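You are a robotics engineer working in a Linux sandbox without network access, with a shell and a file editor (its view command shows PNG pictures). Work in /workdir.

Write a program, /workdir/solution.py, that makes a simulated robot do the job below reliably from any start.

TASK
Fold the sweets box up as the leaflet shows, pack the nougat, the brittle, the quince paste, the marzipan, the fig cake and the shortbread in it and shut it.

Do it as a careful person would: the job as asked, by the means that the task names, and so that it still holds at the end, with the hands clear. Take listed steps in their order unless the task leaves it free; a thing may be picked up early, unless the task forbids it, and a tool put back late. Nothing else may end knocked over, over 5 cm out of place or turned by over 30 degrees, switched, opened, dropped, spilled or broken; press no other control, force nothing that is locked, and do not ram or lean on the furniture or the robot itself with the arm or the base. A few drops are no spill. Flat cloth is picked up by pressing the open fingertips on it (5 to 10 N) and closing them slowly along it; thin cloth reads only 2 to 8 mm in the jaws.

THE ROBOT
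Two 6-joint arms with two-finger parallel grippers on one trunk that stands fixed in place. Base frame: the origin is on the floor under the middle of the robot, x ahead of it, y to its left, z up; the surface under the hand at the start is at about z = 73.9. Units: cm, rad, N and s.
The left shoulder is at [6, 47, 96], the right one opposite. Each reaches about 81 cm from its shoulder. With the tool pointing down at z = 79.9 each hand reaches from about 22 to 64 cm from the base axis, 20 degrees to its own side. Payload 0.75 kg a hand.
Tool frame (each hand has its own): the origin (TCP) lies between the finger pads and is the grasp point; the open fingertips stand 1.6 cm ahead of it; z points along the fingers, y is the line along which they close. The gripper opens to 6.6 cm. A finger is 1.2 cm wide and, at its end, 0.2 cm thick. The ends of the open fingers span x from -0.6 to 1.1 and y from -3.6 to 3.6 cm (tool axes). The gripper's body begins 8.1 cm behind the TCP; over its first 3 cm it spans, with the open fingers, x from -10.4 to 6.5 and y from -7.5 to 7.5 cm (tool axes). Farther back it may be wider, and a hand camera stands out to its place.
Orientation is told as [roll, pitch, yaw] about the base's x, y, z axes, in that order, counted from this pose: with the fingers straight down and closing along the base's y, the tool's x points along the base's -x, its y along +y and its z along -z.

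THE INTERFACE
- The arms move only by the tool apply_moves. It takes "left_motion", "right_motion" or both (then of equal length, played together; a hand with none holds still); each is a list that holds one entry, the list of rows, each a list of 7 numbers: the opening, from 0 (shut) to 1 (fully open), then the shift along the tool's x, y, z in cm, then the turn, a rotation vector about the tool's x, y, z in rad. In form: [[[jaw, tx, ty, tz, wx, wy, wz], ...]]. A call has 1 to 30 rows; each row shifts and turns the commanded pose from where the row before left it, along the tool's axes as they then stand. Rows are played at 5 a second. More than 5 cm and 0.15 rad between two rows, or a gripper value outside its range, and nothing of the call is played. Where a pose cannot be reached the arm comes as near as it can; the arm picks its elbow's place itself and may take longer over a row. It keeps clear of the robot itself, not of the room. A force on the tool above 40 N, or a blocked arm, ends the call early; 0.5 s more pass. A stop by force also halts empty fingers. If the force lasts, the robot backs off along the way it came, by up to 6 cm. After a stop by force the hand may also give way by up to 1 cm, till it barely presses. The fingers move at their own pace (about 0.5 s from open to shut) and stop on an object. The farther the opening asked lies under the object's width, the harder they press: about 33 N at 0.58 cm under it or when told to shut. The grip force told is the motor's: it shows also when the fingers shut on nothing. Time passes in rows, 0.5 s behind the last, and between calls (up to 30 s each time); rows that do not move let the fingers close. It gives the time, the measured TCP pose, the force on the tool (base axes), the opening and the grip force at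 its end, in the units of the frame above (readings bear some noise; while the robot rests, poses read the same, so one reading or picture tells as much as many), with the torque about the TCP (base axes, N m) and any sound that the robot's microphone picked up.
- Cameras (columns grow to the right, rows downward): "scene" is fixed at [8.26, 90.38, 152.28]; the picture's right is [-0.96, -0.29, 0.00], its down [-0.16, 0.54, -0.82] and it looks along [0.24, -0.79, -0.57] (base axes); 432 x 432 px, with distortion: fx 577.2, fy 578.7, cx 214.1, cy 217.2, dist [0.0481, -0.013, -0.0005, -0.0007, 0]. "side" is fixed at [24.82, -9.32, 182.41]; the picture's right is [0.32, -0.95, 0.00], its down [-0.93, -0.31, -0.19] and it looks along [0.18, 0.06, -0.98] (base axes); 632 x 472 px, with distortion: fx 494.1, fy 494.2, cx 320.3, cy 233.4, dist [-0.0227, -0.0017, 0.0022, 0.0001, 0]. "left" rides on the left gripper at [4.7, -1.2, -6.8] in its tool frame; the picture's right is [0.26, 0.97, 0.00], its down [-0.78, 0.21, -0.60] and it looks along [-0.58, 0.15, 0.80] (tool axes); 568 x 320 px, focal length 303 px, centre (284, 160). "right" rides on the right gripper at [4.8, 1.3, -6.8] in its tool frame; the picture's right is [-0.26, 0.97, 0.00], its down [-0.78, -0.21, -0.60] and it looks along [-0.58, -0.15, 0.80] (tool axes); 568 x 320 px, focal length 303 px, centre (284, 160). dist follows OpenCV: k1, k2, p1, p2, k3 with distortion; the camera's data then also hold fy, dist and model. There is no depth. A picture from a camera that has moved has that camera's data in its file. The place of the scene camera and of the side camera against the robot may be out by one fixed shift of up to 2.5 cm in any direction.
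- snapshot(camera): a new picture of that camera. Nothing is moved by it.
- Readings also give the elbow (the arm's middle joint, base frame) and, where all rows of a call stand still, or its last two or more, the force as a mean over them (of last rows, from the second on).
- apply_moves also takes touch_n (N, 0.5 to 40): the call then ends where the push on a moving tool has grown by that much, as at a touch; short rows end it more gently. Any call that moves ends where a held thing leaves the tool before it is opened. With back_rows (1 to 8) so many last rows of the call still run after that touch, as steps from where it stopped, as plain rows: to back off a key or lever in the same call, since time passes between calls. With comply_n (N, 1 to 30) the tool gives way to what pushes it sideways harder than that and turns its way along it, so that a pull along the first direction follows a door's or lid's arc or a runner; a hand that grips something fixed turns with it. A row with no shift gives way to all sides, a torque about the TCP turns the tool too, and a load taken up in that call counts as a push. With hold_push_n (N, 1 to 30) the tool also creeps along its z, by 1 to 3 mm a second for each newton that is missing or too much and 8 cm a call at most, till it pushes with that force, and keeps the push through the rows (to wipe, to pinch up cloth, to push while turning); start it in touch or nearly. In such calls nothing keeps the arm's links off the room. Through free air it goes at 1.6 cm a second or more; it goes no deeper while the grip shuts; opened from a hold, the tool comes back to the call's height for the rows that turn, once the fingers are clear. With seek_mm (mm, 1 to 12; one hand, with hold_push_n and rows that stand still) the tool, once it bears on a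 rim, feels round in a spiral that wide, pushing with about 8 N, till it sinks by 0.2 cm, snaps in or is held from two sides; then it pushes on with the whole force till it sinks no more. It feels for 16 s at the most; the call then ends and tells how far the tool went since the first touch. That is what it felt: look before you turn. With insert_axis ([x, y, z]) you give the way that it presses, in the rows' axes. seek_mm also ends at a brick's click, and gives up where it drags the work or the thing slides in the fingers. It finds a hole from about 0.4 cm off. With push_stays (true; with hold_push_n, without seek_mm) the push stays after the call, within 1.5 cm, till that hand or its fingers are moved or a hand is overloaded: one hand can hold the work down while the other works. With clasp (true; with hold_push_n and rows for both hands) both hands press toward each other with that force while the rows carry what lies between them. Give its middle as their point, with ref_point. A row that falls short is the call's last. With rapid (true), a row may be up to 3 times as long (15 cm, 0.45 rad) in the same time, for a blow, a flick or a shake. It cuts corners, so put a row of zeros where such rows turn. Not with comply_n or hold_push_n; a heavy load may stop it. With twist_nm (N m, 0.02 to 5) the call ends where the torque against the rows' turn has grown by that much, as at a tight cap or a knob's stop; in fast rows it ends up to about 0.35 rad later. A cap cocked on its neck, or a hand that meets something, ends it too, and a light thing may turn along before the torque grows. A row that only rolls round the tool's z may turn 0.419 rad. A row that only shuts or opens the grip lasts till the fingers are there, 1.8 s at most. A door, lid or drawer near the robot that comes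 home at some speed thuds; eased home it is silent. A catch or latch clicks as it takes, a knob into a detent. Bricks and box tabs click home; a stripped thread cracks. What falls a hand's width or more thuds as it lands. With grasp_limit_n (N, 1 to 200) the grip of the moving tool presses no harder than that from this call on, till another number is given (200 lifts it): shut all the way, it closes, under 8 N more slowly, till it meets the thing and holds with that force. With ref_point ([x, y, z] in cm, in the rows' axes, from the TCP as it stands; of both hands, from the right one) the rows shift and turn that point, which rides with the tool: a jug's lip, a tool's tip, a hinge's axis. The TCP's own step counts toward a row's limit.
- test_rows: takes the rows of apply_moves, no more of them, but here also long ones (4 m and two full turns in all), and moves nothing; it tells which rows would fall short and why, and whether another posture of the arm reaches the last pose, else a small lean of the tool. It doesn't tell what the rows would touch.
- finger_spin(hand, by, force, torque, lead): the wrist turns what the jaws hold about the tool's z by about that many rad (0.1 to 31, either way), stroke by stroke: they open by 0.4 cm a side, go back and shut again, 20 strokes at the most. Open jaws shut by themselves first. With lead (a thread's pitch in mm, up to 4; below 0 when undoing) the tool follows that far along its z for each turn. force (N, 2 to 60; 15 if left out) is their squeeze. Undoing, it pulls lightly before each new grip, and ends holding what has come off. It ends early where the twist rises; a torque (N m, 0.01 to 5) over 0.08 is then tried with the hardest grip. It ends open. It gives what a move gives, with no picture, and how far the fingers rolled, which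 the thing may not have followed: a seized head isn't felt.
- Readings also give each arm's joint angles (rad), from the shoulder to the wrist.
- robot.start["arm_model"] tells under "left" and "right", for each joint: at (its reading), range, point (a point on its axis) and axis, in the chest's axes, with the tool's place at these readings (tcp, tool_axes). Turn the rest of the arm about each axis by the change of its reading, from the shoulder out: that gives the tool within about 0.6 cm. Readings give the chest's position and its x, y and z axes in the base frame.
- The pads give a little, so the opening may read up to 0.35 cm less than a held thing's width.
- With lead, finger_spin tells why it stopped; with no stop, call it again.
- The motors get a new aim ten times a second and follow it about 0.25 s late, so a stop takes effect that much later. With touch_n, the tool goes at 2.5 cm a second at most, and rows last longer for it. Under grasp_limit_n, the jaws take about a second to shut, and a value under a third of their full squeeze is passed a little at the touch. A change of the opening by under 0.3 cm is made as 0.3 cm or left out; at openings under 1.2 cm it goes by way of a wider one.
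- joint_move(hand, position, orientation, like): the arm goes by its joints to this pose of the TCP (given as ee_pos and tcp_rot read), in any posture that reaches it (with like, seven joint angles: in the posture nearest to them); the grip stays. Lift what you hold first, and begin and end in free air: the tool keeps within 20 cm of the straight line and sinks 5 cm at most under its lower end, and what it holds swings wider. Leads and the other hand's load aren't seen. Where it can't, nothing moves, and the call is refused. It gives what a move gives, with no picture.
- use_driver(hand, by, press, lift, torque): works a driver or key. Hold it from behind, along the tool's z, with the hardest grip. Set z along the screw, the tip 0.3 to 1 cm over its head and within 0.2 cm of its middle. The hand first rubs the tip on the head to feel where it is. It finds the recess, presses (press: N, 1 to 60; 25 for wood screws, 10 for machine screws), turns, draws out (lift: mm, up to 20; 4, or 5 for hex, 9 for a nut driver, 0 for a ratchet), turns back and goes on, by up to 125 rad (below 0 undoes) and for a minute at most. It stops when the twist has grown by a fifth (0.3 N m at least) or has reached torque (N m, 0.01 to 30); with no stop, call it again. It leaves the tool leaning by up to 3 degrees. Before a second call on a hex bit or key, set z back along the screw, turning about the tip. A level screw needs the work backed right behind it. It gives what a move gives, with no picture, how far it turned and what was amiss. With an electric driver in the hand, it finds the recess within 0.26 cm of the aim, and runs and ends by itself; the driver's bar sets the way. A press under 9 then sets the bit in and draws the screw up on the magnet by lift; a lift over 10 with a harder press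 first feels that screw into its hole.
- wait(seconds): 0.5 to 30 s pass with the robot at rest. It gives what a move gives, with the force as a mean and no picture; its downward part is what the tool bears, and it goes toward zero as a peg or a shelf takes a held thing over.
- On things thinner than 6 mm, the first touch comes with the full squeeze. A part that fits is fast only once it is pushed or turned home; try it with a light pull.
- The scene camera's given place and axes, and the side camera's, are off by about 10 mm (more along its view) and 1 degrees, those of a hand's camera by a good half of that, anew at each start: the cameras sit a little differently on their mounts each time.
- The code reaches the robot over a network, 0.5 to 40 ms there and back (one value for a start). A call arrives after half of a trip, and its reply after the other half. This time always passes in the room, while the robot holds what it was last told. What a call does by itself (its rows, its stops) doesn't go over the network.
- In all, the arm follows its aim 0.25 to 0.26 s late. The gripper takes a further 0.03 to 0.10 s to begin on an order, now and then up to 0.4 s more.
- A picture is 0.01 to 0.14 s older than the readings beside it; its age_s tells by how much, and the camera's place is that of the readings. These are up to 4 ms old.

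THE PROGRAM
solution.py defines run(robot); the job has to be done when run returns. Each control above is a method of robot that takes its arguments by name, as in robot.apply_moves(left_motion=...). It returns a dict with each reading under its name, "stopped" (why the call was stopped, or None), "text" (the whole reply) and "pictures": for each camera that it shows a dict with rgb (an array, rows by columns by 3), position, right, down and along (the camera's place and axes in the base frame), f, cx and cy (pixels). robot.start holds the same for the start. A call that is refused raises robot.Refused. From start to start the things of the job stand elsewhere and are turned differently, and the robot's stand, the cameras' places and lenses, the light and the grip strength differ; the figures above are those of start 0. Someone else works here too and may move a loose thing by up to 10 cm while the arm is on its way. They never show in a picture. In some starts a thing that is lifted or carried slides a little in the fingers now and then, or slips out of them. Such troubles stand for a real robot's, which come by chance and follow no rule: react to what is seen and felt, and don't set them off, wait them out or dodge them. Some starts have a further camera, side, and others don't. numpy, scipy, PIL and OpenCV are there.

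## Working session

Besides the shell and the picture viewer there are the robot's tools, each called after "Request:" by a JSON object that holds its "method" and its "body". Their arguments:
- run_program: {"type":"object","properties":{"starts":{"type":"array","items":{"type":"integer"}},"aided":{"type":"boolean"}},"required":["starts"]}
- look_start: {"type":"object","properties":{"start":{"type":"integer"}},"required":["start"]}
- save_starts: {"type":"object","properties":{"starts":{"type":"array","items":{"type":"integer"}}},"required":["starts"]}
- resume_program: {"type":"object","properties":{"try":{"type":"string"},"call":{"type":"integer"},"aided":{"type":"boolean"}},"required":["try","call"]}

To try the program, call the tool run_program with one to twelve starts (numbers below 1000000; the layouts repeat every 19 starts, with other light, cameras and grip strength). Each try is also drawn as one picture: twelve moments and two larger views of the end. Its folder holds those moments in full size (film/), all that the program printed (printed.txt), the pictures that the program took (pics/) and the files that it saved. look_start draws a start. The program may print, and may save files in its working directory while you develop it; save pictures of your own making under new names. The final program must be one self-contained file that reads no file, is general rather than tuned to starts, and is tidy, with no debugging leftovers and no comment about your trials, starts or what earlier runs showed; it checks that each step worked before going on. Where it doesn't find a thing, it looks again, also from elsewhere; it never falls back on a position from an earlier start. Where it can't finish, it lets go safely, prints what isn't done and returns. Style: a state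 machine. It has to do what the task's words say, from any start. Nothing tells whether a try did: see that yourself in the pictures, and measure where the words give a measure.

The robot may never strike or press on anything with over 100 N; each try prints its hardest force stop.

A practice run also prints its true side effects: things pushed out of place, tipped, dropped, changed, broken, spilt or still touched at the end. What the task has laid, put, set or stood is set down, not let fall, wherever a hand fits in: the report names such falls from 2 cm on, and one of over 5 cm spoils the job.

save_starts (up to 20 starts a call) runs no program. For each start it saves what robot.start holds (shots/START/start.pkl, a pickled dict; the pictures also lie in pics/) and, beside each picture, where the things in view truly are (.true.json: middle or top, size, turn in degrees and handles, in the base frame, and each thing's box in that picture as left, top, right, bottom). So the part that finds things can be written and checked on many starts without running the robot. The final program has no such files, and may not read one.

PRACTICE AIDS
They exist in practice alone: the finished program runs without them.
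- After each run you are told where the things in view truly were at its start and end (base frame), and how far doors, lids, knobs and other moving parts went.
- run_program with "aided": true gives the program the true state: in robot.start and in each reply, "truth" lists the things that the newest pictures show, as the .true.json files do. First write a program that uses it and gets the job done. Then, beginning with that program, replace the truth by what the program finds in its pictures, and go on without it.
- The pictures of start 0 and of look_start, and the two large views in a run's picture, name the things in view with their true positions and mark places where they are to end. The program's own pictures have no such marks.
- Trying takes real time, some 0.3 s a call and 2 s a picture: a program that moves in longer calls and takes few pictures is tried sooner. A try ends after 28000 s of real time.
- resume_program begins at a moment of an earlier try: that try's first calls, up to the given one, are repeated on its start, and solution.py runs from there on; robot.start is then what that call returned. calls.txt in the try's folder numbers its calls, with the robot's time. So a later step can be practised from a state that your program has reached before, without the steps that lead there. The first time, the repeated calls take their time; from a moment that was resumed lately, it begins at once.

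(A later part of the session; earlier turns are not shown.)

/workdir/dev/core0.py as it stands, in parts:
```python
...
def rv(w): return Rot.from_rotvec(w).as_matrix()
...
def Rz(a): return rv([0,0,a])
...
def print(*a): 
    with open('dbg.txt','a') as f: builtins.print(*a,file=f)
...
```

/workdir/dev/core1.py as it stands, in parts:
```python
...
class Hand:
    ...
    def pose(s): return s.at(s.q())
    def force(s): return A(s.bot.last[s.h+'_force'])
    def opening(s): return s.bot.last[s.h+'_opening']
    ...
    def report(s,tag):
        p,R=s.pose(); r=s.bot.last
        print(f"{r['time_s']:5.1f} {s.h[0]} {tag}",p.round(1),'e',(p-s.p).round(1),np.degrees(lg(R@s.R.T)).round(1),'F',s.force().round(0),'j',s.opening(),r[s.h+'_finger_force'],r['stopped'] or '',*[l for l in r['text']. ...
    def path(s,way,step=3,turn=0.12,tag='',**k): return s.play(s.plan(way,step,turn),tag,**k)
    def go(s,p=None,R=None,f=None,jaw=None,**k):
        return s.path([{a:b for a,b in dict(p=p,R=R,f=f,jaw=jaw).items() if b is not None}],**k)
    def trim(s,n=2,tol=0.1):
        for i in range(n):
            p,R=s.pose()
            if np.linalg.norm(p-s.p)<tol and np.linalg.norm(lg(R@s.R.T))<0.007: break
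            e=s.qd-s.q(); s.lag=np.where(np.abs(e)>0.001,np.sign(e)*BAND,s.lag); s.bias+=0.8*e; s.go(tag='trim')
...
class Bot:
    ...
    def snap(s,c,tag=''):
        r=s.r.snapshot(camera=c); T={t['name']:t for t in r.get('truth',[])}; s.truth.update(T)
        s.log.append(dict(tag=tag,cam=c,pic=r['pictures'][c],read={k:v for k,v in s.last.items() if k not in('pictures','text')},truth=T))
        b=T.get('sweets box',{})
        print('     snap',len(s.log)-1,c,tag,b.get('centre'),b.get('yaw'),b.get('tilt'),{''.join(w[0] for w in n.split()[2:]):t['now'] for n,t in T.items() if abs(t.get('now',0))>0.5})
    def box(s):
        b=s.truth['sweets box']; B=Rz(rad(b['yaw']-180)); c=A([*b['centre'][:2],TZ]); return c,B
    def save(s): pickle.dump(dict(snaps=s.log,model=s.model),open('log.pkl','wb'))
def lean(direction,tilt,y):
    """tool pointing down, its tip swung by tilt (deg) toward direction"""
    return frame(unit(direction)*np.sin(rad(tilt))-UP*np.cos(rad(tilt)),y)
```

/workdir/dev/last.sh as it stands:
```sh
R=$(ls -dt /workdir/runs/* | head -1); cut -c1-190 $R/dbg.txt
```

```bash
cd /workdir; cat > solution.py <<'EOF'
import sys; sys.path.insert(0,'/workdir/dev')
from core1 import *
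def pinch(b,H,hinge,out,width,grip,press,name,ln=3,s=None,flip=1):
    h=b.R; c,B=b.box(); D=-(B@A([*out,0])); Hh=c+B@A([*hinge,0.3]); s=6.6-width-0.35 if s is None else s
    RR=lean(D,ln,D*flip); I=Hh+s*D
    h.path([dict(p=h.p*[1,1,0]+80*UP,jaw=6.6),dict(p=I-3.3*RR[:,1]*flip+2*UP,R=RR)]); h.trim(); h.go(I-3.3*RR[:,1]*flip+.6*UP); h.trim(); h.go(I-3.3*RR[:,1]*flip,f=[0,0,-press])
    h.path([dict(jaw=0,n=3)],grasp_limit_n=grip)
    p,R=h.pose(); I=p+R[:,1]*flip*h.opening()/2; out=[]
    for a in range(0,60,3):
        RR=lean(D,-a,D*flip); h.go(I-h.opening()/2*RR[:,1]*flip,RR,turn=0.04); r=b.r.snapshot(camera='right'); T={t['name']:t for t in r['truth']}; b.truth.update(T)
        out.append((a,T.get('sweets box '+name,{}).get('now'),h.opening(),b.last['right_finger_force'],b.last['right_torque']))
        if h.opening()<width-0.9: break
    h.path([dict(jaw=6.6,n=2)]); h.go(h.p+5*UP,f=[0,0,0]); b.snap('right')
    builtins.print(name,grip,press,[(o[0],o[1],o[2]) for o in out],b.truth.get('sweets box '+name,{}).get('now')); print(out)
def run(robot):
    b=Bot(robot,17); L,R=b.L,b.R
    b.snap('right')
    pinch(b,R,(-10.15,-2),(-1,0),4.89,28,25,'right side')
    pinch(b,R,(-9.7,-26),(-1,0),4.12,14,15,'right wing')
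    pinch(b,R,(-12.3,-9.85),(0,-1),5.6,10,12,'right back ear')
    b.save()
EOF
python3 - <<'EOF'
import pickle
L=pickle.load(open('/workdir/runs/005_start17/log.pkl','rb'))['snaps']
print(sorted({k for s in L for k in s['truth']}))
EOF
```

```text
['brittle', 'fig cake', 'marzipan', 'nougat', 'quince paste', 'shortbread', 'sweets box', 'sweets box back wall', 'sweets box front wall', 'sweets box inner wall', 'sweets box inside', 'sweets box left back ear', 'sweets box left front ear', 'sweets box left lid wing', 'sweets box left side', 'sweets box lid', 'sweets box lid flap', 'sweets box right back ear', 'sweets box right front ear', 'sweets box right lid wing', 'sweets box right side', 'sweets box wall top']
```

```bash
cd /workdir; sed -i "s/'right wing'/'right lid wing'/" solution.py
```

```text
(no output)
```

Request:
{"method": "resume_program", "body": {"try": "006_start17", "call": 10, "aided": true}}

```text
start 17: the program ran to its end; ended at 86 s after 86 calls; force stops 1, the hardest at 40 N; side effects: sweets box right side is still touched; picture: runs/009_start17/film.png
truly, at the start (base frame, cm): sweets box middle [41.2, -15.1, 74.0], turned -179.0 degrees; nougat middle [28.4, 10.8, 74.8], turned 5.0 degrees; sweets box inside top [41.2, -15.3, 74.2], turned -179.0 degrees; brittle middle [29.3, 21.3, 74.8], turned -24.0 degrees; quince paste middle [39.0, 9.9, 74.8], turned -4.0 degrees; marzipan middle [40.4, 23.0, 74.8], turned -30.0 degrees; fig cake middle [56.7, 9.2, 74.8], turned 20.0 degrees; shortbread middle [48.5, 11.5, 74.8], turned 36.0 degrees; sweets box inner wall middle [40.9, 3.0, 74.0], turned to 0.0 degrees (shut 90.0, open 0.0); sweets box right side middle [28.6, -15.4, 74.0], turned to 0.0 degrees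 (shut 90.0, open 0.0); sweets box wall top middle [40.9, 0.3, 74.0], turned to -0.0 degrees (shut 90.0, open 0.0); sweets box right front ear middle [28.4, -2.6, 74.0], turned to -0.0 degrees (shut 90.0, open 0.0); sweets box front wall middle [41.0, -2.5, 74.0], turned to -0.0 degrees (shut 90.0, open 0.0); sweets box right back ear middle [28.8, -27.9, 74.0], turned to 0.0 degrees (shut 90.0, open 0.0); sweets box back wall middle [41.4, -27.8, 74.0], turned to -0.0 degrees (shut 90.0, open 0.0); sweets box left side middle [53.8, -14.9, 74.0], turned to 0.0 degrees (shut 90.0, open 0.0)
truly, at the end (base frame, cm): sweets box middle [47.7, -14.3, 76.7], turned -175.0 degrees; nougat middle [28.4, 10.8, 74.8], turned 5.0 degrees; sweets box inside top [47.8, -14.5, 76.9], turned -175.0 degrees; brittle middle [29.3, 21.3, 74.8], turned -24.0 degrees; quince paste middle [39.0, 9.9, 74.8], turned -4.0 degrees; marzipan middle [40.4, 23.0, 74.8], turned -30.0 degrees; fig cake middle [56.5, 9.5, 74.8], turned 14.0 degrees; shortbread middle [48.5, 11.5, 74.8], turned 36.0 degrees; sweets box right back ear middle [36.3, -27.6, 79.2], turned to 26.0 degrees (shut 90.0, open 0.0); sweets box right side middle [35.2, -15.4, 77.8], turned to -5.8 degrees (shut 90.0, open 0.0); sweets box back wall middle [48.8, -26.9, 76.8], turned to -3.1 degrees (shut 90.0, open 0.0); sweets box right lid wing middle [38.2, -40.2, 77.3], turned to 1.3 degrees (shut 90.0, open 0.0); sweets box lid middle [49.7, -39.0, 76.0], turned to -1.7 degrees (shut 90.0, open 0.0); sweets box inner wall middle [46.2, 3.7, 76.4], turned to -0.0 degrees (shut 90.0, open 0.0); sweets box right front ear middle [34.2, -2.7, 77.7], turned to 0.7 degrees (shut 90.0, open 0.0); sweets box wall top middle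 [46.4, 1.0, 76.5], turned to -0.0 degrees (shut 90.0, open 0.0)
truly, parts that move: sweets box inner wall turns from 90 (shut) to 0 (open) degrees: 0 at the start, 0 to 0 on the way, -0 at the end; sweets box right side turns from 90 (shut) to 0 (open) degrees: 0 at the start, -5.8 to 0 on the way, -5.8 at the end; sweets box wall top turns from 90 (shut) to 0 (open) degrees: -0 at the start, -0 to -0 on the way, -0 at the end; sweets box right front ear turns from 90 (shut) to 0 (open) degrees: -0 at the start, -0 to 0.8 on the way, 0.7 at the end; sweets box front wall turns from 90 (shut) to 0 (open) degrees: -0 at the start, -0 to -0 on the way, 0 at the end; sweets box right back ear turns from 90 (shut) to 0 (open) degrees: 0 at the start, 0 to 56.5 on the way, 26 at the end; sweets box back wall turns from 90 (shut) to 0 (open) degrees: -0 at the start, -3.1 to 0.1 on the way, -3.1 at the end; sweets box left side turns from 90 (shut) to 0 (open) degrees: 0 at the start, 0 to 0 on the way, 0 at the end
right side 28 25 [(0, -0.0, 0.0)] -0.0
right lid wing 14 15 [(0, 4.3, 5.82), (3, 8.2, 5.81), (6, 12.6, 5.79), (9, 16.5, 5.76), (12, 1.3, 2.14)] 1.3
right back ear 10 12 [(0, 2.5, 5.26), (3, 5.6, 5.15), (6, 8.3, 5.15), (9, 11.4, 5.15), (12, 14.1, 5.15), (15, 16.5, 5.15), (18, 19.6, 5.15), (21, 22.3, 5.15), (24, 25.2, 5.15), (27, 27.9, 5.15), (30, 30.7, 5.15), (33, 33.7, 5.15), (36, 36.4, 5.15), (39, 39.3, 5.14), (42, 42.1, 5.14), (45, 44.9, 5.14), (48, 48.1, 5.14), (51, 50.9, 5.14), (54, 53.6, 5.14), (57, 56.5, 5.14)] 26.0
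```

```bash
cd /workdir; bash dev/last.sh | grep -v '^\[' | awk 'NR<=24 || NR>=72' | cut -c1-170; grep '^\[' runs/009_start17/dbg.txt | cut -c1-700
```

```text
     snap 0 right  [44.8, -15.0, 74.1] -179.0 0 {}
 12.7 r  [ 33.4 -17.3  76.8] e [ 0.7 -0.1  0.8] [ 0.3 -1.3 -0.1] F [ 3.  3. -2.] j 6.59 0.1 
 13.4 r trim [ 32.9 -17.2  76.3] e [0.1 0.  0.3] [ 0.2 -0.2  0.2] F [1. 1. 2.] j 6.59 0.0 
 14.2 r trim [ 32.8 -17.3  76. ] e [ 0. -0.  0.] [ 0.3  0.  -0.1] F [ 1. -0.  2.] j 6.59 0.0 
 14.9 r  [ 32.7 -17.3  74.6] e [-0.1 -0.1  0. ] [-0.2 -0.1 -0.2] F [-1. -1.  2.] j 6.59 0.0 
 15.7 r trim [ 32.8 -17.1  74.6] e [ 0.   0.1 -0. ] [ 0.3 -0.2  0. ] F [-2. -2.  2.] j 6.59 0.1 
 16.4 r trim [ 32.6 -17.2  74.6] e [-0.1  0.   0. ] [-0.1  0.2 -0.1] F [-3. -3.  2.] j 6.59 0.0 
 17.4 r  [ 32.5 -17.4  74. ] e [-0.3 -0.2 -0. ] [-0.7  0.7 -0.4] F [0. 1. 3.] j 6.56 0.1 stopped in row 1 (right hand): the force on the tool passed its limit at 40 N (th
 18.9 r  [ 32.4 -17.2  74.1] e [-0.1  0.2  0.1] [ 0.1 -0.2  0.2] F [-0. -0.  0.] j 0.0 19.4  stops so far: 1, the hardest at 40 N
 19.9 r  [ 32.3 -17.3  74.1] e [-0.1 -0.1 -0. ] [-0.2 -0.1  0.3] F [-2. -3.  1.] j 0.0 19.3  stops so far: 1, the hardest at 40 N
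 21.6 r  [ 32.1 -17.2  74.2] e [-0.3  0.   0. ] [-0.2  0.1  0.4] F [0. 1. 1.] j 6.58 0.0  stops so far: 1, the hardest at 40 N
 22.6 r  [ 32.1 -17.3  78.8] e [-0.3 -0.1 -0.3] [-0.4  0.6  0.4] F [ 1.  1. -3.] j 6.59 0.1  stops so far: 1, the hardest at 40 N
     snap 1 right  [48.1, -14.9, 74.1] -180.0 0 {'rfe': 0.8}
 25.2 r  [ 37.1 -40.6  76. ] e [-0.2  0.3 -0.1] [0.4 0.5 0.2] F [1. 0. 3.] j 6.59 0.0  stops so far: 1, the hardest at 40 N
 25.9 r trim [ 37.1 -40.7  76.1] e [-0.2  0.2  0.1] [ 0.2 -0.1  0. ] F [ 4.  2. -3.] j 6.59 0.1  stops so far: 1, the hardest at 40 N
 26.6 r trim [ 37.1 -41.   75.9] e [-0.1 -0.1 -0.1] [-0.   0.2 -0.1] F [-4. -1.  2.] j 6.59 0.0  stops so far: 1, the hardest at 40 N
 27.4 r  [ 37.2 -41.   74.5] e [-0.1 -0.1 -0.1] [-0.   0.3 -0.1] F [-2.  0.  1.] j 6.59 0.1  stops so far: 1, the hardest at 40 N
 28.1 r trim [ 37.2 -41.   74.5] e [ 0.  -0.1 -0.1] [ 0. -0.  0.] F [ 1.  1. -4.] j 6.59 0.0  stops so far: 1, the hardest at 40 N
 28.9 r trim [ 37.3 -41.   74.6] e [ 0.  -0.1  0. ] [-0.1  0.  -0.2] F [ 0. -0. -3.] j 6.59 0.1  stops so far: 1, the hardest at 40 N
 29.6 r  [ 37.1 -41.   74.1] e [-0.1 -0.1  0.1] [-0.1  0.4 -0.2] F [-5. -1. 27.] j 6.59 0.2  stops so far: 1, the hardest at 40 N
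 35.5 r  [ 37.2 -41.   74.1] e [ 0.  -0.1  0. ] [-0.2  0.2 -0.1] F [-6. -1. 24.] j 5.86 12.1  stops so far: 1, the hardest at 40 N
 37.0 r  [ 37.2 -41.   74.2] e [-0. -0.  0.] [-0.   0.1 -0.1] F [-6. -1. 19.] j 5.82 14.5  stops so far: 1, the hardest at 40 N
 38.0 r  [ 37.3 -40.9  74.4] e [-0.  0.  0.] [-0.  -0.2 -0.1] F [-7. -1. 19.] j 5.81 14.1  stops so far: 1, the hardest at 40 N
 39.0 r  [ 37.3 -41.   74.5] e [-0.  0.  0.] [-0.1 -0.1 -0.1] F [-10.  -0.  21.] j 5.79 13.6  stops so far: 1, the hardest at 40 N
[(0, -0.0, 0.0, 19.3, [0.03, -0.15, 0.07])]
[(0, 4.3, 5.82, 14.5, [-0.01, -0.74, 0.01]), (3, 8.2, 5.81, 14.1, [0.04, -0.76, 0.03]), (6, 12.6, 5.79, 13.6, [-0.01, -0.86, -0.05]), (9, 16.5, 5.76, 13.2, [0.14, -0.83, -0.07]), (12, 1.3, 2.14, 0.9, [0.02, 0.07, 0.0])]
[(0, 2.5, 5.26, 9.5, [0.36, -0.05, -0.06]), (3, 5.6, 5.15, 8.5, [0.55, -0.05, 0.04]), (6, 8.3, 5.15, 8.9, [0.59, -0.02, 0.1]), (9, 11.4, 5.15, 8.7, [0.57, -0.03, 0.11]), (12, 14.1, 5.15, 8.6, [0.55, 0.02, 0.13]), (15, 16.5, 5.15, 8.2, [0.55, 0.06, 0.2]), (18, 19.6, 5.15, 8.7, [0.54, 0.01, 0.25]), (21, 22.3, 5.15, 9.2, [0.51, 0.0, 0.22]), (24, 25.2, 5.15, 8.8, [0.51, 0.03, 0.2]), (27, 27.9, 5.15, 9.0, [0.47, 0.1, 0.28]), (30, 30.7, 5.15, 9.0, [0.45, 0.07, 0.28]), (33, 33.7, 5.15, 9.3, [0.41, 0.1, 0.26]), (36, 36.4, 5.15, 8.5, [0.4, 0.13, 0.21]), (39, 39.3, 5.14, 8.4, [0.36, 0.04, 0.23]), (42, 42.1, 5.14, 8.4, [0.33, 0.12, 0.2]), (45, 44.9, 5.14, 8.9, [0.27, 0.09, 0.14]), (48, 48.1, 5.14, 8.2,
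```

View /workdir/runs/009_start17/film.png

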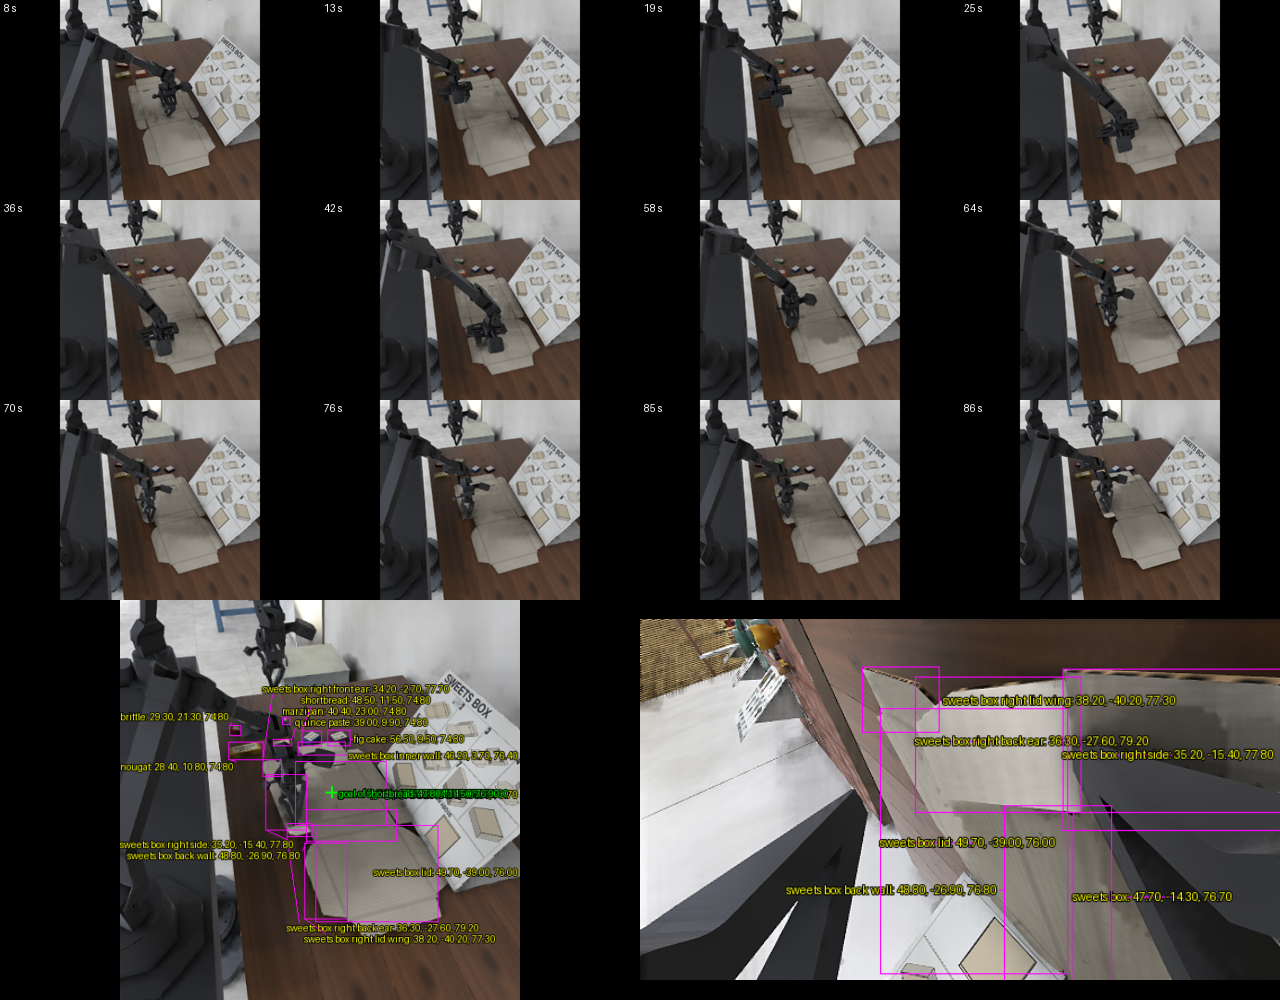

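```bash
cd /workdir
sed -i "s/if not l.startswith(('left','right','chest','time_s'))\])/if not l.startswith(('left','right','chest','time_s')) and 'so far' not in l])/" dev/core1.py
cat > solution.py <<'EOF'
import sys; sys.path.insert(0,'/workdir/dev')
from core1 import *
def ang(b,name):
    r=b.r.snapshot(camera='right'); T={t['name']:t for t in r['truth']}; b.truth.update(T); b.log.append(dict(tag='',cam='right',pic=r['pictures']['right']))
    return T.get('sweets box '+name,{}).get('now')
def pinch(b,hinge,out,width,grip,press,name,ln=0,flip=1):
    h=b.R; c,B=b.box(); D=-(B@A([*out,0])); Hh=c+B@A([*hinge,0.15])
    RR=lean(D,ln,D*flip); M=Hh-(width/2+.2)*D-0.1*UP
    h.path([dict(p=h.p*[1,1,0]+80*UP,jaw=width+1.0),dict(p=M+2*UP,R=RR)]); h.trim(); h.go(M+.7*UP); h.trim(); h.go(M,f=[0,0,-press])
    h.path([dict(jaw=0,n=3)],grasp_limit_n=grip); out=[h.opening()]
    if h.opening()>width-1:
        ax=np.cross(UP,D)
        for a in (6,12,18,24,32,40,48,56,40,25):
            Q=rv(ax*rad(a)); h.go(Hh+Q@(M-Hh),Q@RR,turn=0.05); out.append((a,ang(b,name),h.opening()))
            if h.opening()<width-1: break
    h.path([dict(jaw=h.opening()+0.5,n=2)]); h.go(h.p-4*h.R[:,2],f=[0,0,0])
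    builtins.print(name,grip,press,out,ang(b,name),b.truth['sweets box']['centre'])
def run(robot):
    b=Bot(robot,17); L,R=b.L,b.R
    b.snap('right')
    pinch(b,(-10.15,-2),(-1,0),4.89,20,2,'right side')
    pinch(b,(-9.7,-26),(-1,0),4.12,28,2,'right lid wing',ln=2)
    pinch(b,(0,-34.35),(0,-1),4.14,14,5,'lid flap')
    b.save()
EOF
```

```text
(no output)
```

Request:
{"method": "resume_program", "body": {"try": "006_start17", "call": 10, "aided": true}}

```text
start 17: the program ran to its end; ended at 55 s after 34 calls; force stops 0; side effects: none; picture: runs/010_start17/film.png
truly, at the start (base frame, cm): sweets box middle [41.2, -15.1, 74.0], turned -179.0 degrees; nougat middle [28.4, 10.8, 74.8], turned 5.0 degrees; sweets box inside top [41.2, -15.3, 74.2], turned -179.0 degrees; brittle middle [29.3, 21.3, 74.8], turned -24.0 degrees; quince paste middle [39.0, 9.9, 74.8], turned -4.0 degrees; marzipan middle [40.4, 23.0, 74.8], turned -30.0 degrees; fig cake middle [56.7, 9.2, 74.8], turned 20.0 degrees; shortbread middle [48.5, 11.5, 74.8], turned 36.0 degrees; sweets box inner wall middle [40.9, 3.0, 74.0], turned to 0.0 degrees (shut 90.0, open 0.0); sweets box right side middle [28.6, -15.4, 74.0], turned to 0.0 degrees (shut 90.0, open 0.0); sweets box wall top middle [40.9, 0.3, 74.0], turned to -0.0 degrees (shut 90.0, open 0.0); sweets box right front ear middle [28.4, -2.6, 74.0], turned to -0.0 degrees (shut 90.0, open 0.0); sweets box front wall middle [41.0, -2.5, 74.0], turned to -0.0 degrees (shut 90.0, open 0.0); sweets box right back ear middle [28.8, -27.9, 74.0], turned to 0.0 degrees (shut 90.0, open 0.0); sweets box back wall middle [41.4, -27.8, 74.0], turned to -0.0 degrees (shut 90.0, open 0.0); sweets box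 left side middle [53.8, -14.9, 74.0], turned to 0.0 degrees (shut 90.0, open 0.0)
truly, at the end (base frame, cm): sweets box middle [46.9, -15.0, 74.1], turned -178.0 degrees; nougat middle [28.4, 10.8, 74.8], turned 5.0 degrees; brittle middle [29.3, 21.3, 74.8], turned -24.0 degrees; quince paste middle [39.0, 9.9, 74.8], turned -4.0 degrees; marzipan middle [40.4, 23.0, 74.8], turned -30.0 degrees; fig cake middle [56.7, 9.2, 74.8], turned 20.0 degrees; shortbread middle [48.5, 11.5, 74.8], turned 36.0 degrees; sweets box lid flap middle [48.2, -51.4, 74.0], turned to 0.0 degrees (shut 90.0, open 0.0); sweets box lid middle [47.8, -39.7, 74.0], turned to 0.0 degrees (shut 90.0, open 0.0); sweets box left lid wing middle [59.4, -39.6, 74.1], turned to 0.0 degrees (shut 90.0, open 0.0); sweets box right lid wing middle [36.2, -40.5, 74.1], turned to 0.1 degrees (shut 90.0, open 0.0); sweets box inner wall middle [46.3, 3.1, 74.1], turned to 0.0 degrees (shut 90.0, open 0.0); sweets box back wall middle [47.4, -27.6, 74.0], turned to 0.0 degrees (shut 90.0, open 0.0); sweets box wall top middle [46.4, 0.4, 74.0], turned to 0.0 degrees (shut 90.0, open 0.0); sweets box right front ear middle [33.9, -2.7, 74.1], turned to 0.1 degrees (shut 90.0, open 0.0); sweets box front wall middle [46.5, -2.4, 74.1], turned to -0.0 degrees (shut 90.0, open 0.0)
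truly, parts that move: sweets box inner wall turns from 90 (shut) to 0 (open) degrees: 0 at the start, 0 to 0 on the way, 0 at the end; sweets box right side turns from 90 (shut) to 0 (open) degrees: 0 at the start, 0 to 0 on the way, -0 at the end; sweets box wall top turns from 90 (shut) to 0 (open) degrees: -0 at the start, -0 to -0 on the way, 0 at the end; sweets box right front ear turns from 90 (shut) to 0 (open) degrees: -0 at the start, -0 to 0.1 on the way, 0.1 at the end; sweets box front wall turns from 90 (shut) to 0 (open) degrees: -0 at the start, -0 to -0 on the way, -0 at the end; sweets box right back ear turns from 90 (shut) to 0 (open) degrees: 0 at the start, 0 to 0.2 on the way, 0.2 at the end; sweets box back wall turns from 90 (shut) to 0 (open) degrees: -0 at the start, -0 to -0 on the way, 0 at the end; sweets box left side turns from 90 (shut) to 0 (open) degrees: 0 at the start, 0 to 0 on the way, 0 at the end
right side 20 2 [0.0] -0.0 [45.9, -14.8, 74.1]
right lid wing 28 2 [2.91] -0.1 [46.8, -14.7, 74.1]
lid flap 14 5 [0.0] 0.0 [46.9, -15.0, 74.1]
```

```bash
cd /workdir; bash dev/last.sh | grep -v trim | cut -c1-150
```

```text
     snap 0 right  [44.8, -15.0, 74.1] -179.0 0 {}
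 12.7 r  [ 32.8 -17.3  76.7] e [ 0.7 -0.1  0.8] [ 0.1 -1.1 -0.1] F [ 4.  4. -2.] j 5.9 0.1 
 15.0 r  [ 32.  -17.1  74.7] e [-0.   0.1  0. ] [ 0.1 -0.  -0.5] F [-1. -1.  2.] j 5.9 0.0 
 17.4 r  [ 32.  -17.2  74.1] e [-0.  -0.   0.2] [-0.2 -0.1 -0.1] F [-3. -3. 11.] j 5.84 0.0 
 20.1 r  [ 31.9 -17.   74.1] e [-0.1  0.2  0.2] [-0.  -0.3  0.3] F [-4. -2.  9.] j 0.0 8.0 
 22.6 r  [ 31.9 -17.   74.1] e [-0.1  0.2  0.2] [ 0.1 -0.2  0.3] F [0. 0. 1.] j 0.61 0.3 
 23.5 r  [ 32.1 -17.2  77.7] e [ 0.  -0.  -0.2] [-0.4 -0.1  0.2] F [-0.  0. -3.] j 0.61 0.1 
 25.9 r  [ 34.  -40.2  76.2] e [0.  0.6 0.2] [1.4 0.1 0.3] F [2. 1. 3.] j 5.14 0.0 
 28.1 r  [ 33.8 -40.9  74.7] e [-0.1 -0.1  0.1] [-0.2  0.  -0.5] F [ 1. -0.  2.] j 5.14 0.1 
 30.3 r  [ 34.1 -40.9  74.1] e [ 0.1 -0.1  0.2] [-0.  -0.2 -0.1] F [-4. -2. 21.] j 5.04 0.0 
 36.3 r  [ 34.2 -40.8  74.2] e [ 0.2 -0.   0.2] [ 0.1 -0.5  0.2] F [-5. -1. 21.] j 2.91 24.9 
 38.3 r  [ 34.1 -40.8  74.3] e [0.2 0.  0.3] [ 0.2 -0.3  0.6] F [-0. -0. -0.] j 3.39 0.0 
 39.3 r  [ 33.8 -40.9  77.8] e [-0.  -0.1 -0.2] [-0.1  0.2 -0.3] F [-0. -0. -4.] j 3.39 0.1 
 42.9 r  [ 47.8 -51.1  75.4] e [-0.3  0.2 -0.6] [ 0.2  0.9 -0.1] F [-4.  1.  1.] j 5.1 0.0 
 45.2 r  [ 48.2 -51.3  74.9] e [0.1 0.  0.2] [ 0.3 -0.6 -0.9] F [ 1. -0.  1.] j 5.1 0.0 
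 47.6 r  [ 48.2 -51.2  74.2] e [0.2 0.1 0.3] [ 0.1 -0.1  0.1] F [-6. -0. 13.] j 5.1 0.1 
 51.1 r  [ 48.4 -51.   74.2] e [0.3 0.3 0.3] [ 0.2 -0.4  0. ] F [-2.  0. 13.] j 0.0 7.2 
 53.6 r  [ 48.4 -51.   74.2] e [0.3 0.3 0.3] [ 0.1 -0.3  0.1] F [-1. -0. -0.] j 0.61 0.1 
 54.5 r  [ 48.1 -51.2  77.9] e [ 0.1  0.1 -0.1] [ 0.   0.1 -0.3] F [ 1.  1. -4.] j 0.61 0.0 
```

```bash
cd /workdir
cat > solution.py <<'EOF'
import sys; sys.path.insert(0,'/workdir/dev')
from core1 import *
def ang(b,name,cam='right'):
    r=b.r.snapshot(camera=cam); T={t['name']:t for t in r['truth']}; b.truth.update(T); b.log.append(dict(tag='',cam=cam,pic=r['pictures'][cam]))
    return T.get('sweets box '+name,{}).get('now'),T.get('sweets box '+name,{}).get('centre')
def scoop(b,edge,D,ln,dz,push,name,roll=0):
    h=b.R; RR=lean(D,ln,D)@Rz(rad(roll)); jaw=3
    off=RR[:,1]*(jaw/2+0.17)
    E=edge.copy(); E[2]=TZ
    h.path([dict(p=h.p*[1,1,0]+79*UP,jaw=jaw),dict(p=E-.7*D+off+1.5*UP,R=RR)]); h.trim(); h.go(E-.7*D+off+.5*UP); h.trim()
    h.go(E-.7*D+off+dz*UP); h.go(E+.1*D+off+dz*UP); out=[]
    for f in push:
        h.go(f=D*f); out.append((f,((h.pose()[0]-off-E)@D).round(2),((h.pose()[0]-off-E)[2]).round(2),round(-h.force()@D),round(h.force()[2])))
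    out.append(ang(b,name))
    for k in range(3):
        h.go(h.p+.5*UP+.1*D); out.append((((h.pose()[0]-off-E)@D).round(2),((h.pose()[0]-off-E)[2]).round(2),ang(b,name)[0]))
    h.go(f=[0,0,0]); h.go(E-2*D+off+1.5*UP); out.append(ang(b,name))
    builtins.print(ln,dz,roll,str(out).replace('np.float64',''))
def run(robot):
    b=Bot(robot,17); L,R=b.L,b.R
    b.snap('right'); c,B=b.box(); U,V=B[:,0],B[:,1]
    R.go(c-25*V+10*UP)
    P=c+12*V-4*U+.3*UP; RL=lean(P*[1,1,0]-[6,47,0],30,[.75,.66,0])
    L.path([dict(p=P+8*UP,R=RL,jaw=3),dict(p=P+1*UP)]); L.trim(); L.go(P,f=[0,0,-12])
    for ln,dz,roll in ((60,0.1,0),(45,0.0,0),(60,-0.1,0),(25,0.0,0)):
        _,m=ang(b,'lid flap')
        scoop(b,(A(m) if m else c-36.42*V)-2.07*V,V,ln,dz,(4,9),'lid flap',roll)
    b.save()
EOF
```

```text
(no output)
```

Request:
{"method": "resume_program", "body": {"try": "006_start17", "call": 10, "aided": true}}

```text
start 17: the program ran to its end; ended at 68 s after 90 calls; force stops 0; side effects: sweets box front is still touched; picture: runs/011_start17/film.png
truly, at the start (base frame, cm): sweets box middle [41.2, -15.1, 74.0], turned -179.0 degrees; nougat middle [28.4, 10.8, 74.8], turned 5.0 degrees; sweets box inside top [41.2, -15.3, 74.2], turned -179.0 degrees; brittle middle [29.3, 21.3, 74.8], turned -24.0 degrees; quince paste middle [39.0, 9.9, 74.8], turned -4.0 degrees; marzipan middle [40.4, 23.0, 74.8], turned -30.0 degrees; fig cake middle [56.7, 9.2, 74.8], turned 20.0 degrees; shortbread middle [48.5, 11.5, 74.8], turned 36.0 degrees; sweets box inner wall middle [40.9, 3.0, 74.0], turned to 0.0 degrees (shut 90.0, open 0.0); sweets box right side middle [28.6, -15.4, 74.0], turned to 0.0 degrees (shut 90.0, open 0.0); sweets box wall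 top middle [40.9, 0.3, 74.0], turned to -0.0 degrees (shut 90.0, open 0.0); sweets box right front ear middle [28.4, -2.6, 74.0], turned to -0.0 degrees (shut 90.0, open 0.0); sweets box front wall middle [41.0, -2.5, 74.0], turned to -0.0 degrees (shut 90.0, open 0.0); sweets box right back ear middle [28.8, -27.9, 74.0], turned to 0.0 degrees (shut 90.0, open 0.0); sweets box back wall middle [41.4, -27.8, 74.0], turned to -0.0 degrees (shut 90.0, open 0.0); sweets box left side middle [53.8, -14.9, 74.0], turned to 0.0 degrees (shut 90.0, open 0.0)
truly, at the end (base frame, cm): sweets box middle [45.0, -14.7, 74.1], turned -179.0 degrees; nougat middle [28.4, 10.8, 74.8], turned 5.0 degrees; sweets box inside top [45.0, -14.8, 74.2], turned -179.0 degrees; brittle middle [29.3, 21.3, 74.8], turned -24.0 degrees; quince paste middle [39.0, 9.9, 74.8], turned -4.0 degrees; marzipan middle [40.4, 23.0, 74.8], turned -30.0 degrees; fig cake middle [56.7, 9.2, 74.8], turned 20.0 degrees; shortbread middle [48.5, 11.5, 74.8], turned 36.0 degrees; sweets box lid flap middle [45.7, -51.0, 74.1], turned to 0.7 degrees (shut 90.0, open 0.0); sweets box front wall middle [44.7, -2.0, 74.0], turned to -0.0 degrees (shut 90.0, open 0.0); sweets box wall top middle [44.7, 0.8, 74.0], turned to 0.2 degrees (shut 90.0, open 0.0); sweets box inner wall middle [44.6, 3.5, 74.1], turned to 0.0 degrees (shut 90.0, open 0.0); sweets box right front ear middle [32.1, -2.2, 74.1], turned to 0.0 degrees (shut 90.0, open 0.0); sweets box right side middle [32.4, -14.9, 74.1], turned to 0.0 degrees (shut 90.0, open 0.0); sweets box lid middle [45.5, -39.4, 74.1], turned to 0.0 degrees (shut 90.0, open 0.0); sweets box left front ear middle [57.3, -1.7, 74.1], turned to 0.0 degrees (shut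 90.0, open 0.0)
truly, parts that move: sweets box inner wall turns from 90 (shut) to 0 (open) degrees: 0 at the start, 0 to 0 on the way, 0 at the end; sweets box right side turns from 90 (shut) to 0 (open) degrees: 0 at the start, 0 to 0 on the way, 0 at the end; sweets box wall top turns from 90 (shut) to 0 (open) degrees: -0 at the start, -0 to 0.2 on the way, 0.2 at the end; sweets box right front ear turns from 90 (shut) to 0 (open) degrees: -0 at the start, -0 to -0 on the way, 0 at the end; sweets box front wall turns from 90 (shut) to 0 (open) degrees: -0 at the start, -0 to -0 on the way, -0 at the end; sweets box right back ear turns from 90 (shut) to 0 (open) degrees: 0 at the start, 0 to 0 on the way, 0 at the end; sweets box back wall turns from 90 (shut) to 0 (open) degrees: -0 at the start, -0 to -0 on the way, -0 at the end; sweets box left side turns from 90 (shut) to 0 (open) degrees: 0 at the start, 0 to 0 on the way, 0 at the end
60 0.1 0 [(4, (1.45), (0.6), 2, 0), (9, (3.34), (1.03), 1, 0), (0.0, [45.4, -51.4, 74.1]), ((3.51), (1.17), 0.0), ((3.66), (1.46), 0.0), ((3.69), (2.0), 0.0), (0.0, [45.4, -51.4, 74.1])]
45 0.0 0 [(4, (0.08), (0.26), 10, -3), (9, (0.24), (0.68), 17, -3), (3.3, [45.8, -51.2, 74.3]), ((0.3), (1.56), 6.6), ((0.33), (2.06), 7.8), ((0.38), (2.53), 7.8), (1.1, [45.4, -51.2, 74.1])]
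60 -0.1 0 [(4, (1.13), (0.58), 2, 5), (9, (3.13), (0.87), 0, 0), (1.1, [45.4, -51.2, 74.1]), ((3.43), (1.01), 1.1), ((3.58), (1.26), 1.1), ((3.66), (1.87), 1.1), (1.1, [45.4, -51.2, 74.1])]
25 0.0 0 [(4, (0.02), (0.22), 8, -2), (9, (0.25), (0.64), 19, -3), (0.7, [46.1, -51.0, 74.4]), ((0.27), (1.29), 0.7), ((0.28), (1.76), 0.7), ((0.35), (2.38), 0.7), (0.7, [45.7, -51.0, 74.1])]
```

```bash
cd /workdir
cat > solution.py <<'EOF'
import sys; sys.path.insert(0,'/workdir/dev')
from core1 import *
def ang(b,name,cam='right'):
    r=b.r.snapshot(camera=cam); T={t['name']:t for t in r['truth']}; b.truth.update(T); b.log.append(dict(tag='',cam=cam,pic=r['pictures'][cam]))
    return T.get('sweets box '+name,{}).get('now')
def pinch(b,hinge,out,width,grip,press,name,ln=3,op=6.6,gap=0.35):
    h=b.R; c,B=b.box(); D=-(B@A([*out,0])); Hh=c+B@A([*hinge,0.3]); s=op-width-gap
    RR=lean(D,ln,D); I=Hh+s*D; M=I-op/2*RR[:,1]
    h.path([dict(p=h.p*[1,1,0]+77*UP,jaw=op),dict(p=M+2*UP,R=RR)]); h.trim(); h.go(M+.6*UP); h.trim(); h.go(M+.1*UP,f=[0,0,-press])
    st=[h.force()[2],(A(b.last['right_torque'])@np.cross(UP,D)).round(2)]
    h.path([dict(jaw=0,n=3)],grasp_limit_n=grip); st+=[h.opening(),b.last['right_finger_force'],(A(b.last['right_torque'])@np.cross(UP,D)).round(2)]
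    p,R=h.pose(); I=p+R[:,1]*h.opening()/2; out=[]; o=h.opening()
    for a in (0,3,6,8,10,12,14,17,20,24,28,32,36,40):
        if h.opening()<width-0.9: break
        RR=lean(D,-a,D); h.go(I-o/2*RR[:,1],RR,turn=0.04); out.append((a,h.opening()))
        if a in(6,20,32,40): out.append(ang(b,name))
    h.path([dict(jaw=min(6.6,h.opening()+.5),n=2)]); h.go(h.p+3*UP,f=[0,0,0])
    builtins.print(name,grip,press,ln,str(st).replace('np.float64',''),out,ang(b,name),b.truth['sweets box']['centre'])
def run(robot):
    b=Bot(robot,17); L,R=b.L,b.R
    b.snap('right')
    pinch(b,(-10.15,-2),(-1,0),4.89,14,12,'right side',ln=5)
    pinch(b,(-10.15,-2),(-1,0),4.89,24,15,'right side',ln=4)
    pinch(b,(-9.7,-26),(-1,0),4.12,14,12,'right lid wing',ln=5,op=5.2)
    b.save()
EOF
```

```text
(no output)
```

Request:
{"method": "resume_program", "body": {"try": "006_start17", "call": 10, "aided": true}}

```text
start 17: the program ran to its end; ended at 48 s after 34 calls; force stops 1, the hardest at 40 N; side effects: none; picture: runs/012_start17/film.png
truly, at the start (base frame, cm): sweets box middle [41.2, -15.1, 74.0], turned -179.0 degrees; nougat middle [28.4, 10.8, 74.8], turned 5.0 degrees; sweets box inside top [41.2, -15.3, 74.2], turned -179.0 degrees; brittle middle [29.3, 21.3, 74.8], turned -24.0 degrees; quince paste middle [39.0, 9.9, 74.8], turned -4.0 degrees; marzipan middle [40.4, 23.0, 74.8], turned -30.0 degrees; fig cake middle [56.7, 9.2, 74.8], turned 20.0 degrees; shortbread middle [48.5, 11.5, 74.8], turned 36.0 degrees; sweets box inner wall middle [40.9, 3.0, 74.0], turned to 0.0 degrees (shut 90.0, open 0.0); sweets box right side middle [28.6, -15.4, 74.0], turned to 0.0 degrees (shut 90.0, open 0.0); sweets box wall top middle [40.9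, 0.3, 74.0], turned to -0.0 degrees (shut 90.0, open 0.0); sweets box right front ear middle [28.4, -2.6, 74.0], turned to -0.0 degrees (shut 90.0, open 0.0); sweets box front wall middle [41.0, -2.5, 74.0], turned to -0.0 degrees (shut 90.0, open 0.0); sweets box right back ear middle [28.8, -27.9, 74.0], turned to 0.0 degrees (shut 90.0, open 0.0); sweets box back wall middle [41.4, -27.8, 74.0], turned to -0.0 degrees (shut 90.0, open 0.0); sweets box left side middle [53.8, -14.9, 74.0], turned to 0.0 degrees (shut 90.0, open 0.0)
truly, at the end (base frame, cm): sweets box middle [47.3, -14.0, 74.1], turned -178.0 degrees; nougat middle [28.4, 10.8, 74.8], turned 5.0 degrees; sweets box inside top [47.3, -14.2, 74.2], turned -178.0 degrees; brittle middle [29.3, 21.3, 74.8], turned -24.0 degrees; quince paste middle [39.0, 9.9, 74.8], turned -4.0 degrees; marzipan middle [40.4, 23.0, 74.8], turned -30.0 degrees; fig cake middle [57.6, 9.8, 74.8], turned 37.0 degrees; shortbread middle [48.5, 11.5, 74.8], turned 36.0 degrees; sweets box right lid wing middle [36.5, -39.4, 74.1], turned to 0.8 degrees (shut 90.0, open 0.0); sweets box lid middle [48.1, -38.8, 74.0], turned to 0.0 degrees (shut 90.0, open 0.0); sweets box right back ear middle [35.1, -27.0, 74.1], turned to 1.1 degrees (shut 90.0, open 0.0); sweets box lid flap middle [48.4, -50.4, 74.1], turned to 0.0 degrees (shut 90.0, open 0.0); sweets box back wall middle [47.7, -26.7, 74.1], turned to -0.0 degrees (shut 90.0, open 0.0); sweets box inner wall middle [46.8, 4.1, 74.1], turned to 0.0 degrees (shut 90.0, open 0.0); sweets box left lid wing middle [59.7, -38.7, 74.1], turned to 0.0 degrees (shut 90.0, open 0.0); sweets box wall top middle [46.9, 1.4, 74.1], turned to 0.0 degrees (shut 90.0, open 0.0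)
truly, parts that move: sweets box inner wall turns from 90 (shut) to 0 (open) degrees: 0 at the start, 0 to 0 on the way, 0 at the end; sweets box right side turns from 90 (shut) to 0 (open) degrees: 0 at the start, -0.1 to 0 on the way, -0 at the end; sweets box wall top turns from 90 (shut) to 0 (open) degrees: -0 at the start, -0 to -0 on the way, 0 at the end; sweets box right front ear turns from 90 (shut) to 0 (open) degrees: -0 at the start, -0 to 0.6 on the way, 0.6 at the end; sweets box front wall turns from 90 (shut) to 0 (open) degrees: -0 at the start, -0 to 0.2 on the way, 0.2 at the end; sweets box right back ear turns from 90 (shut) to 0 (open) degrees: 0 at the start, 0 to 1.1 on the way, 1.1 at the end; sweets box back wall turns from 90 (shut) to 0 (open) degrees: -0 at the start, -0 to -0 on the way, -0 at the end; sweets box left side turns from 90 (shut) to 0 (open) degrees: 0 at the start, 0 to 0 on the way, 0 at the end
right side 14 12 5 [(22.9), (0.88), 3.78, 12.2, (0.09)] [] -0.0 [45.5, -14.7, 74.1]
right side 24 15 4 [(21.3), (0.79), 0.29, 24.9, (0.12)] [] -0.0 [47.3, -14.1, 74.1]
right lid wing 14 12 5 [(24.4), (0.82), 3.82, 0.3, (-0.05)] [(0, 3.17)] 0.8 [47.3, -14.0, 74.1]
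```

```bash
cd /workdir
cat > solution.py <<'EOF'
import sys; sys.path.insert(0,'/workdir/dev')
from core1 import *
def ang(b,name,cam='right'):
    r=b.r.snapshot(camera=cam); T={t['name']:t for t in r['truth']}; b.truth.update(T); b.log.append(dict(tag='',cam=cam,pic=r['pictures'][cam]))
    return T.get('sweets box '+name,{}).get('now'),T.get('sweets box '+name,{}).get('centre')
def scoop(b,edge,D,ln,press,name,roll=0):
    h=b.R; L=b.L; RR=lean(D,ln,D)@Rz(rad(roll)); jaw=3
    off=RR[:,1]*(jaw/2+0.17)
    E=edge.copy(); E[2]=TZ
    h.path([dict(p=h.p*[1,1,0]+79*UP,jaw=jaw),dict(p=E-.5*D+off+1.5*UP,R=RR)]); h.trim(); h.go(E-.5*D+off+.5*UP); h.trim()
    h.go(E-.5*D+off+0.1*UP,f=[0,0,-press]); out=[(h.pose()[0]-off-E).round(2),h.force()]
    p0=L.p.copy()
    for k in (1,2,3):
        L.go(p0-k*1.0*D,f=-D*4*k-15*UP); out.append((((L.pose()[0]-p0)@D).round(1),round(L.force()@D),((h.pose()[0]-off-E)@D).round(2),round(-h.force()@D),ang(b,name)))
    L.go(L.pose()[0]*[1,1,0]+p0*[0,0,1],f=-15*UP)
    h.go(h.p+1*UP,f=[0,0,0]); out.append(ang(b,name))
    h.go(E-4*D+off+1.5*UP); out.append(ang(b,name))
    builtins.print(ln,press,roll,str(out).replace('np.float64',''))
def run(robot):
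    b=Bot(robot,17); L,R=b.L,b.R
    b.snap('right'); c,B=b.box(); U,V=B[:,0],B[:,1]
    R.go(c-25*V+10*UP)
    P=c+14*V-0*U+.3*UP; RL=lean(P*[1,1,0]-[6,47,0],30,[.75,.66,0])
    L.path([dict(p=P+8*UP,R=RL,jaw=3),dict(p=P+1*UP)]); L.trim(); L.go(P,f=[0,0,-15])
    for ln,press,roll in ((50,12,0),(35,15,0),(50,12,20)):
        _,m=ang(b,'lid flap')
        scoop(b,(A(m) if m else c-36.42*V)-2.07*V,V,ln,press,'lid flap',roll)
    b.save()
EOF
```

```text
(no output)
```

Request:
{"method": "resume_program", "body": {"try": "006_start17", "call": 10, "aided": true}}

```text
start 17: the program ran to its end; ended at 51 s after 63 calls; force stops 0; side effects: sweets box is still touched; picture: runs/013_start17/film.png
truly, at the start (base frame, cm): sweets box middle [41.2, -15.1, 74.0], turned -179.0 degrees; nougat middle [28.4, 10.8, 74.8], turned 5.0 degrees; sweets box inside top [41.2, -15.3, 74.2], turned -179.0 degrees; brittle middle [29.3, 21.3, 74.8], turned -24.0 degrees; quince paste middle [39.0, 9.9, 74.8], turned -4.0 degrees; marzipan middle [40.4, 23.0, 74.8], turned -30.0 degrees; fig cake middle [56.7, 9.2, 74.8], turned 20.0 degrees; shortbread middle [48.5, 11.5, 74.8], turned 36.0 degrees; sweets box inner wall middle [40.9, 3.0, 74.0], turned to 0.0 degrees (shut 90.0, open 0.0); sweets box right side middle [28.6, -15.4, 74.0], turned to 0.0 degrees (shut 90.0, open 0.0); sweets box wall top middle [40.9, 0.3, 74.0], turned to -0.0 degrees (shut 90.0, open 0.0); sweets box right front ear middle [28.4, -2.6, 74.0], turned to -0.0 degrees (shut 90.0, open 0.0); sweets box front wall middle [41.0, -2.5, 74.0], turned to -0.0 degrees (shut 90.0, open 0.0); sweets box right back ear middle [28.8, -27.9, 74.0], turned to 0.0 degrees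 (shut 90.0, open 0.0); sweets box back wall middle [41.4, -27.8, 74.0], turned to -0.0 degrees (shut 90.0, open 0.0); sweets box left side middle [53.8, -14.9, 74.0], turned to 0.0 degrees (shut 90.0, open 0.0)
truly, at the end (base frame, cm): sweets box middle [45.1, -18.8, 74.0], turned -178.0 degrees; nougat middle [28.4, 10.8, 74.8], turned 5.0 degrees; sweets box inside top [45.1, -19.0, 74.2], turned -178.0 degrees; brittle middle [29.3, 21.3, 74.8], turned -24.0 degrees; quince paste middle [39.0, 9.9, 74.8], turned -4.0 degrees; marzipan middle [40.4, 23.0, 74.8], turned -30.0 degrees; fig cake middle [56.7, 9.2, 74.8], turned 20.0 degrees; shortbread middle [48.5, 11.5, 74.8], turned 36.0 degrees; sweets box front wall middle [44.8, -6.2, 74.1], turned to 0.0 degrees (shut 90.0, open 0.0); sweets box lid flap middle [46.1, -55.2, 74.1], turned to -0.0 degrees (shut 90.0, open 0.0); sweets box wall top middle [44.7, -3.4, 74.1], turned to 0.3 degrees (shut 90.0, open 0.0); sweets box inner wall middle [44.6, -0.7, 74.1], turned to 0.1 degrees (shut 90.0, open 0.0); sweets box right front ear middle [32.2, -6.4, 74.1], turned to 0.0 degrees (shut 90.0, open 0.0); sweets box right side middle [32.5, -19.2, 74.1], turned to 0.0 degrees (shut 90.0, open 0.0); sweets box left front ear middle [57.4, -5.8, 74.1], turned to 0.1 degrees (shut 90.0, open 0.0); sweets box left side middle [57.7, -18.5, 74.1], turned to 0.0 degrees (shut 90.0, open 0.0)
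truly, parts that move: sweets box inner wall turns from 90 (shut) to 0 (open) degrees: 0 at the start, 0 to 0.1 on the way, 0.1 at the end; sweets box right side turns from 90 (shut) to 0 (open) degrees: 0 at the start, 0 to 0 on the way, 0 at the end; sweets box wall top turns from 90 (shut) to 0 (open) degrees: -0 at the start, -0 to 0.3 on the way, 0.3 at the end; sweets box right front ear turns from 90 (shut) to 0 (open) degrees: -0 at the start, -0 to -0 on the way, 0 at the end; sweets box front wall turns from 90 (shut) to 0 (open) degrees: -0 at the start, -0 to -0 on the way, 0 at the end; sweets box right back ear turns from 90 (shut) to 0 (open) degrees: 0 at the start, 0 to 0 on the way, 0 at the end; sweets box back wall turns from 90 (shut) to 0 (open) degrees: -0 at the start, -0 to -0 on the way, -0 at the end; sweets box left side turns from 90 (shut) to 0 (open) degrees: 0 at the start, 0 to 0 on the way, 0 at the end
50 12 0 [array([-0.4 , -0.77, -0.2 ]), array([ 0.5,  4. , 29. ]), ((-0.4), 11, (-0.83), -3, (-0.0, [45.7, -51.9, 74.0])), ((-1.9), 13, (-2.02), 2, (-0.0, [45.6, -53.2, 74.0])), ((-3.8), 13, (-2.31), 3, (-0.0, [45.5, -53.5, 74.0])), (-0.0, [45.5, -53.5, 74.4]), (0.1, [45.5, -53.5, 74.1])]
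35 15 0 [array([-0.3 , -1.19, -0.17]), array([-3.1,  4.3, 26. ]), ((-0.5), 13, (-1.19), -5, (0.1, [45.8, -54.0, 74.1])), ((-1.7), 15, (-1.22), -5, (0.0, [45.8, -54.6, 74.1])), ((-3.7), 13, (-1.63), -4, (-0.0, [45.9, -55.0, 74.0])), (-0.0, [45.9, -54.9, 74.6]), (0.1, [45.9, -54.9, 74.1])]
50 12 20 [array([-0.49, -0.64, -0.1 ]), array([-3. ,  5.3, 30.1]), ((-0.4), 17, (-0.64), -6, (0.0, [46.2, -55.4, 74.0])), ((-1.7), 17, (-0.65), -6, (-0.0, [46.2, -55.5, 74.0])), ((-3.6), 13, (-0.67), -6, (-0.0, [46.2, -55.5, 74.0])), (-0.0, [46.1, -55.2, 74.1]), (-0.0, [46.1, -55.2, 74.1])]
```

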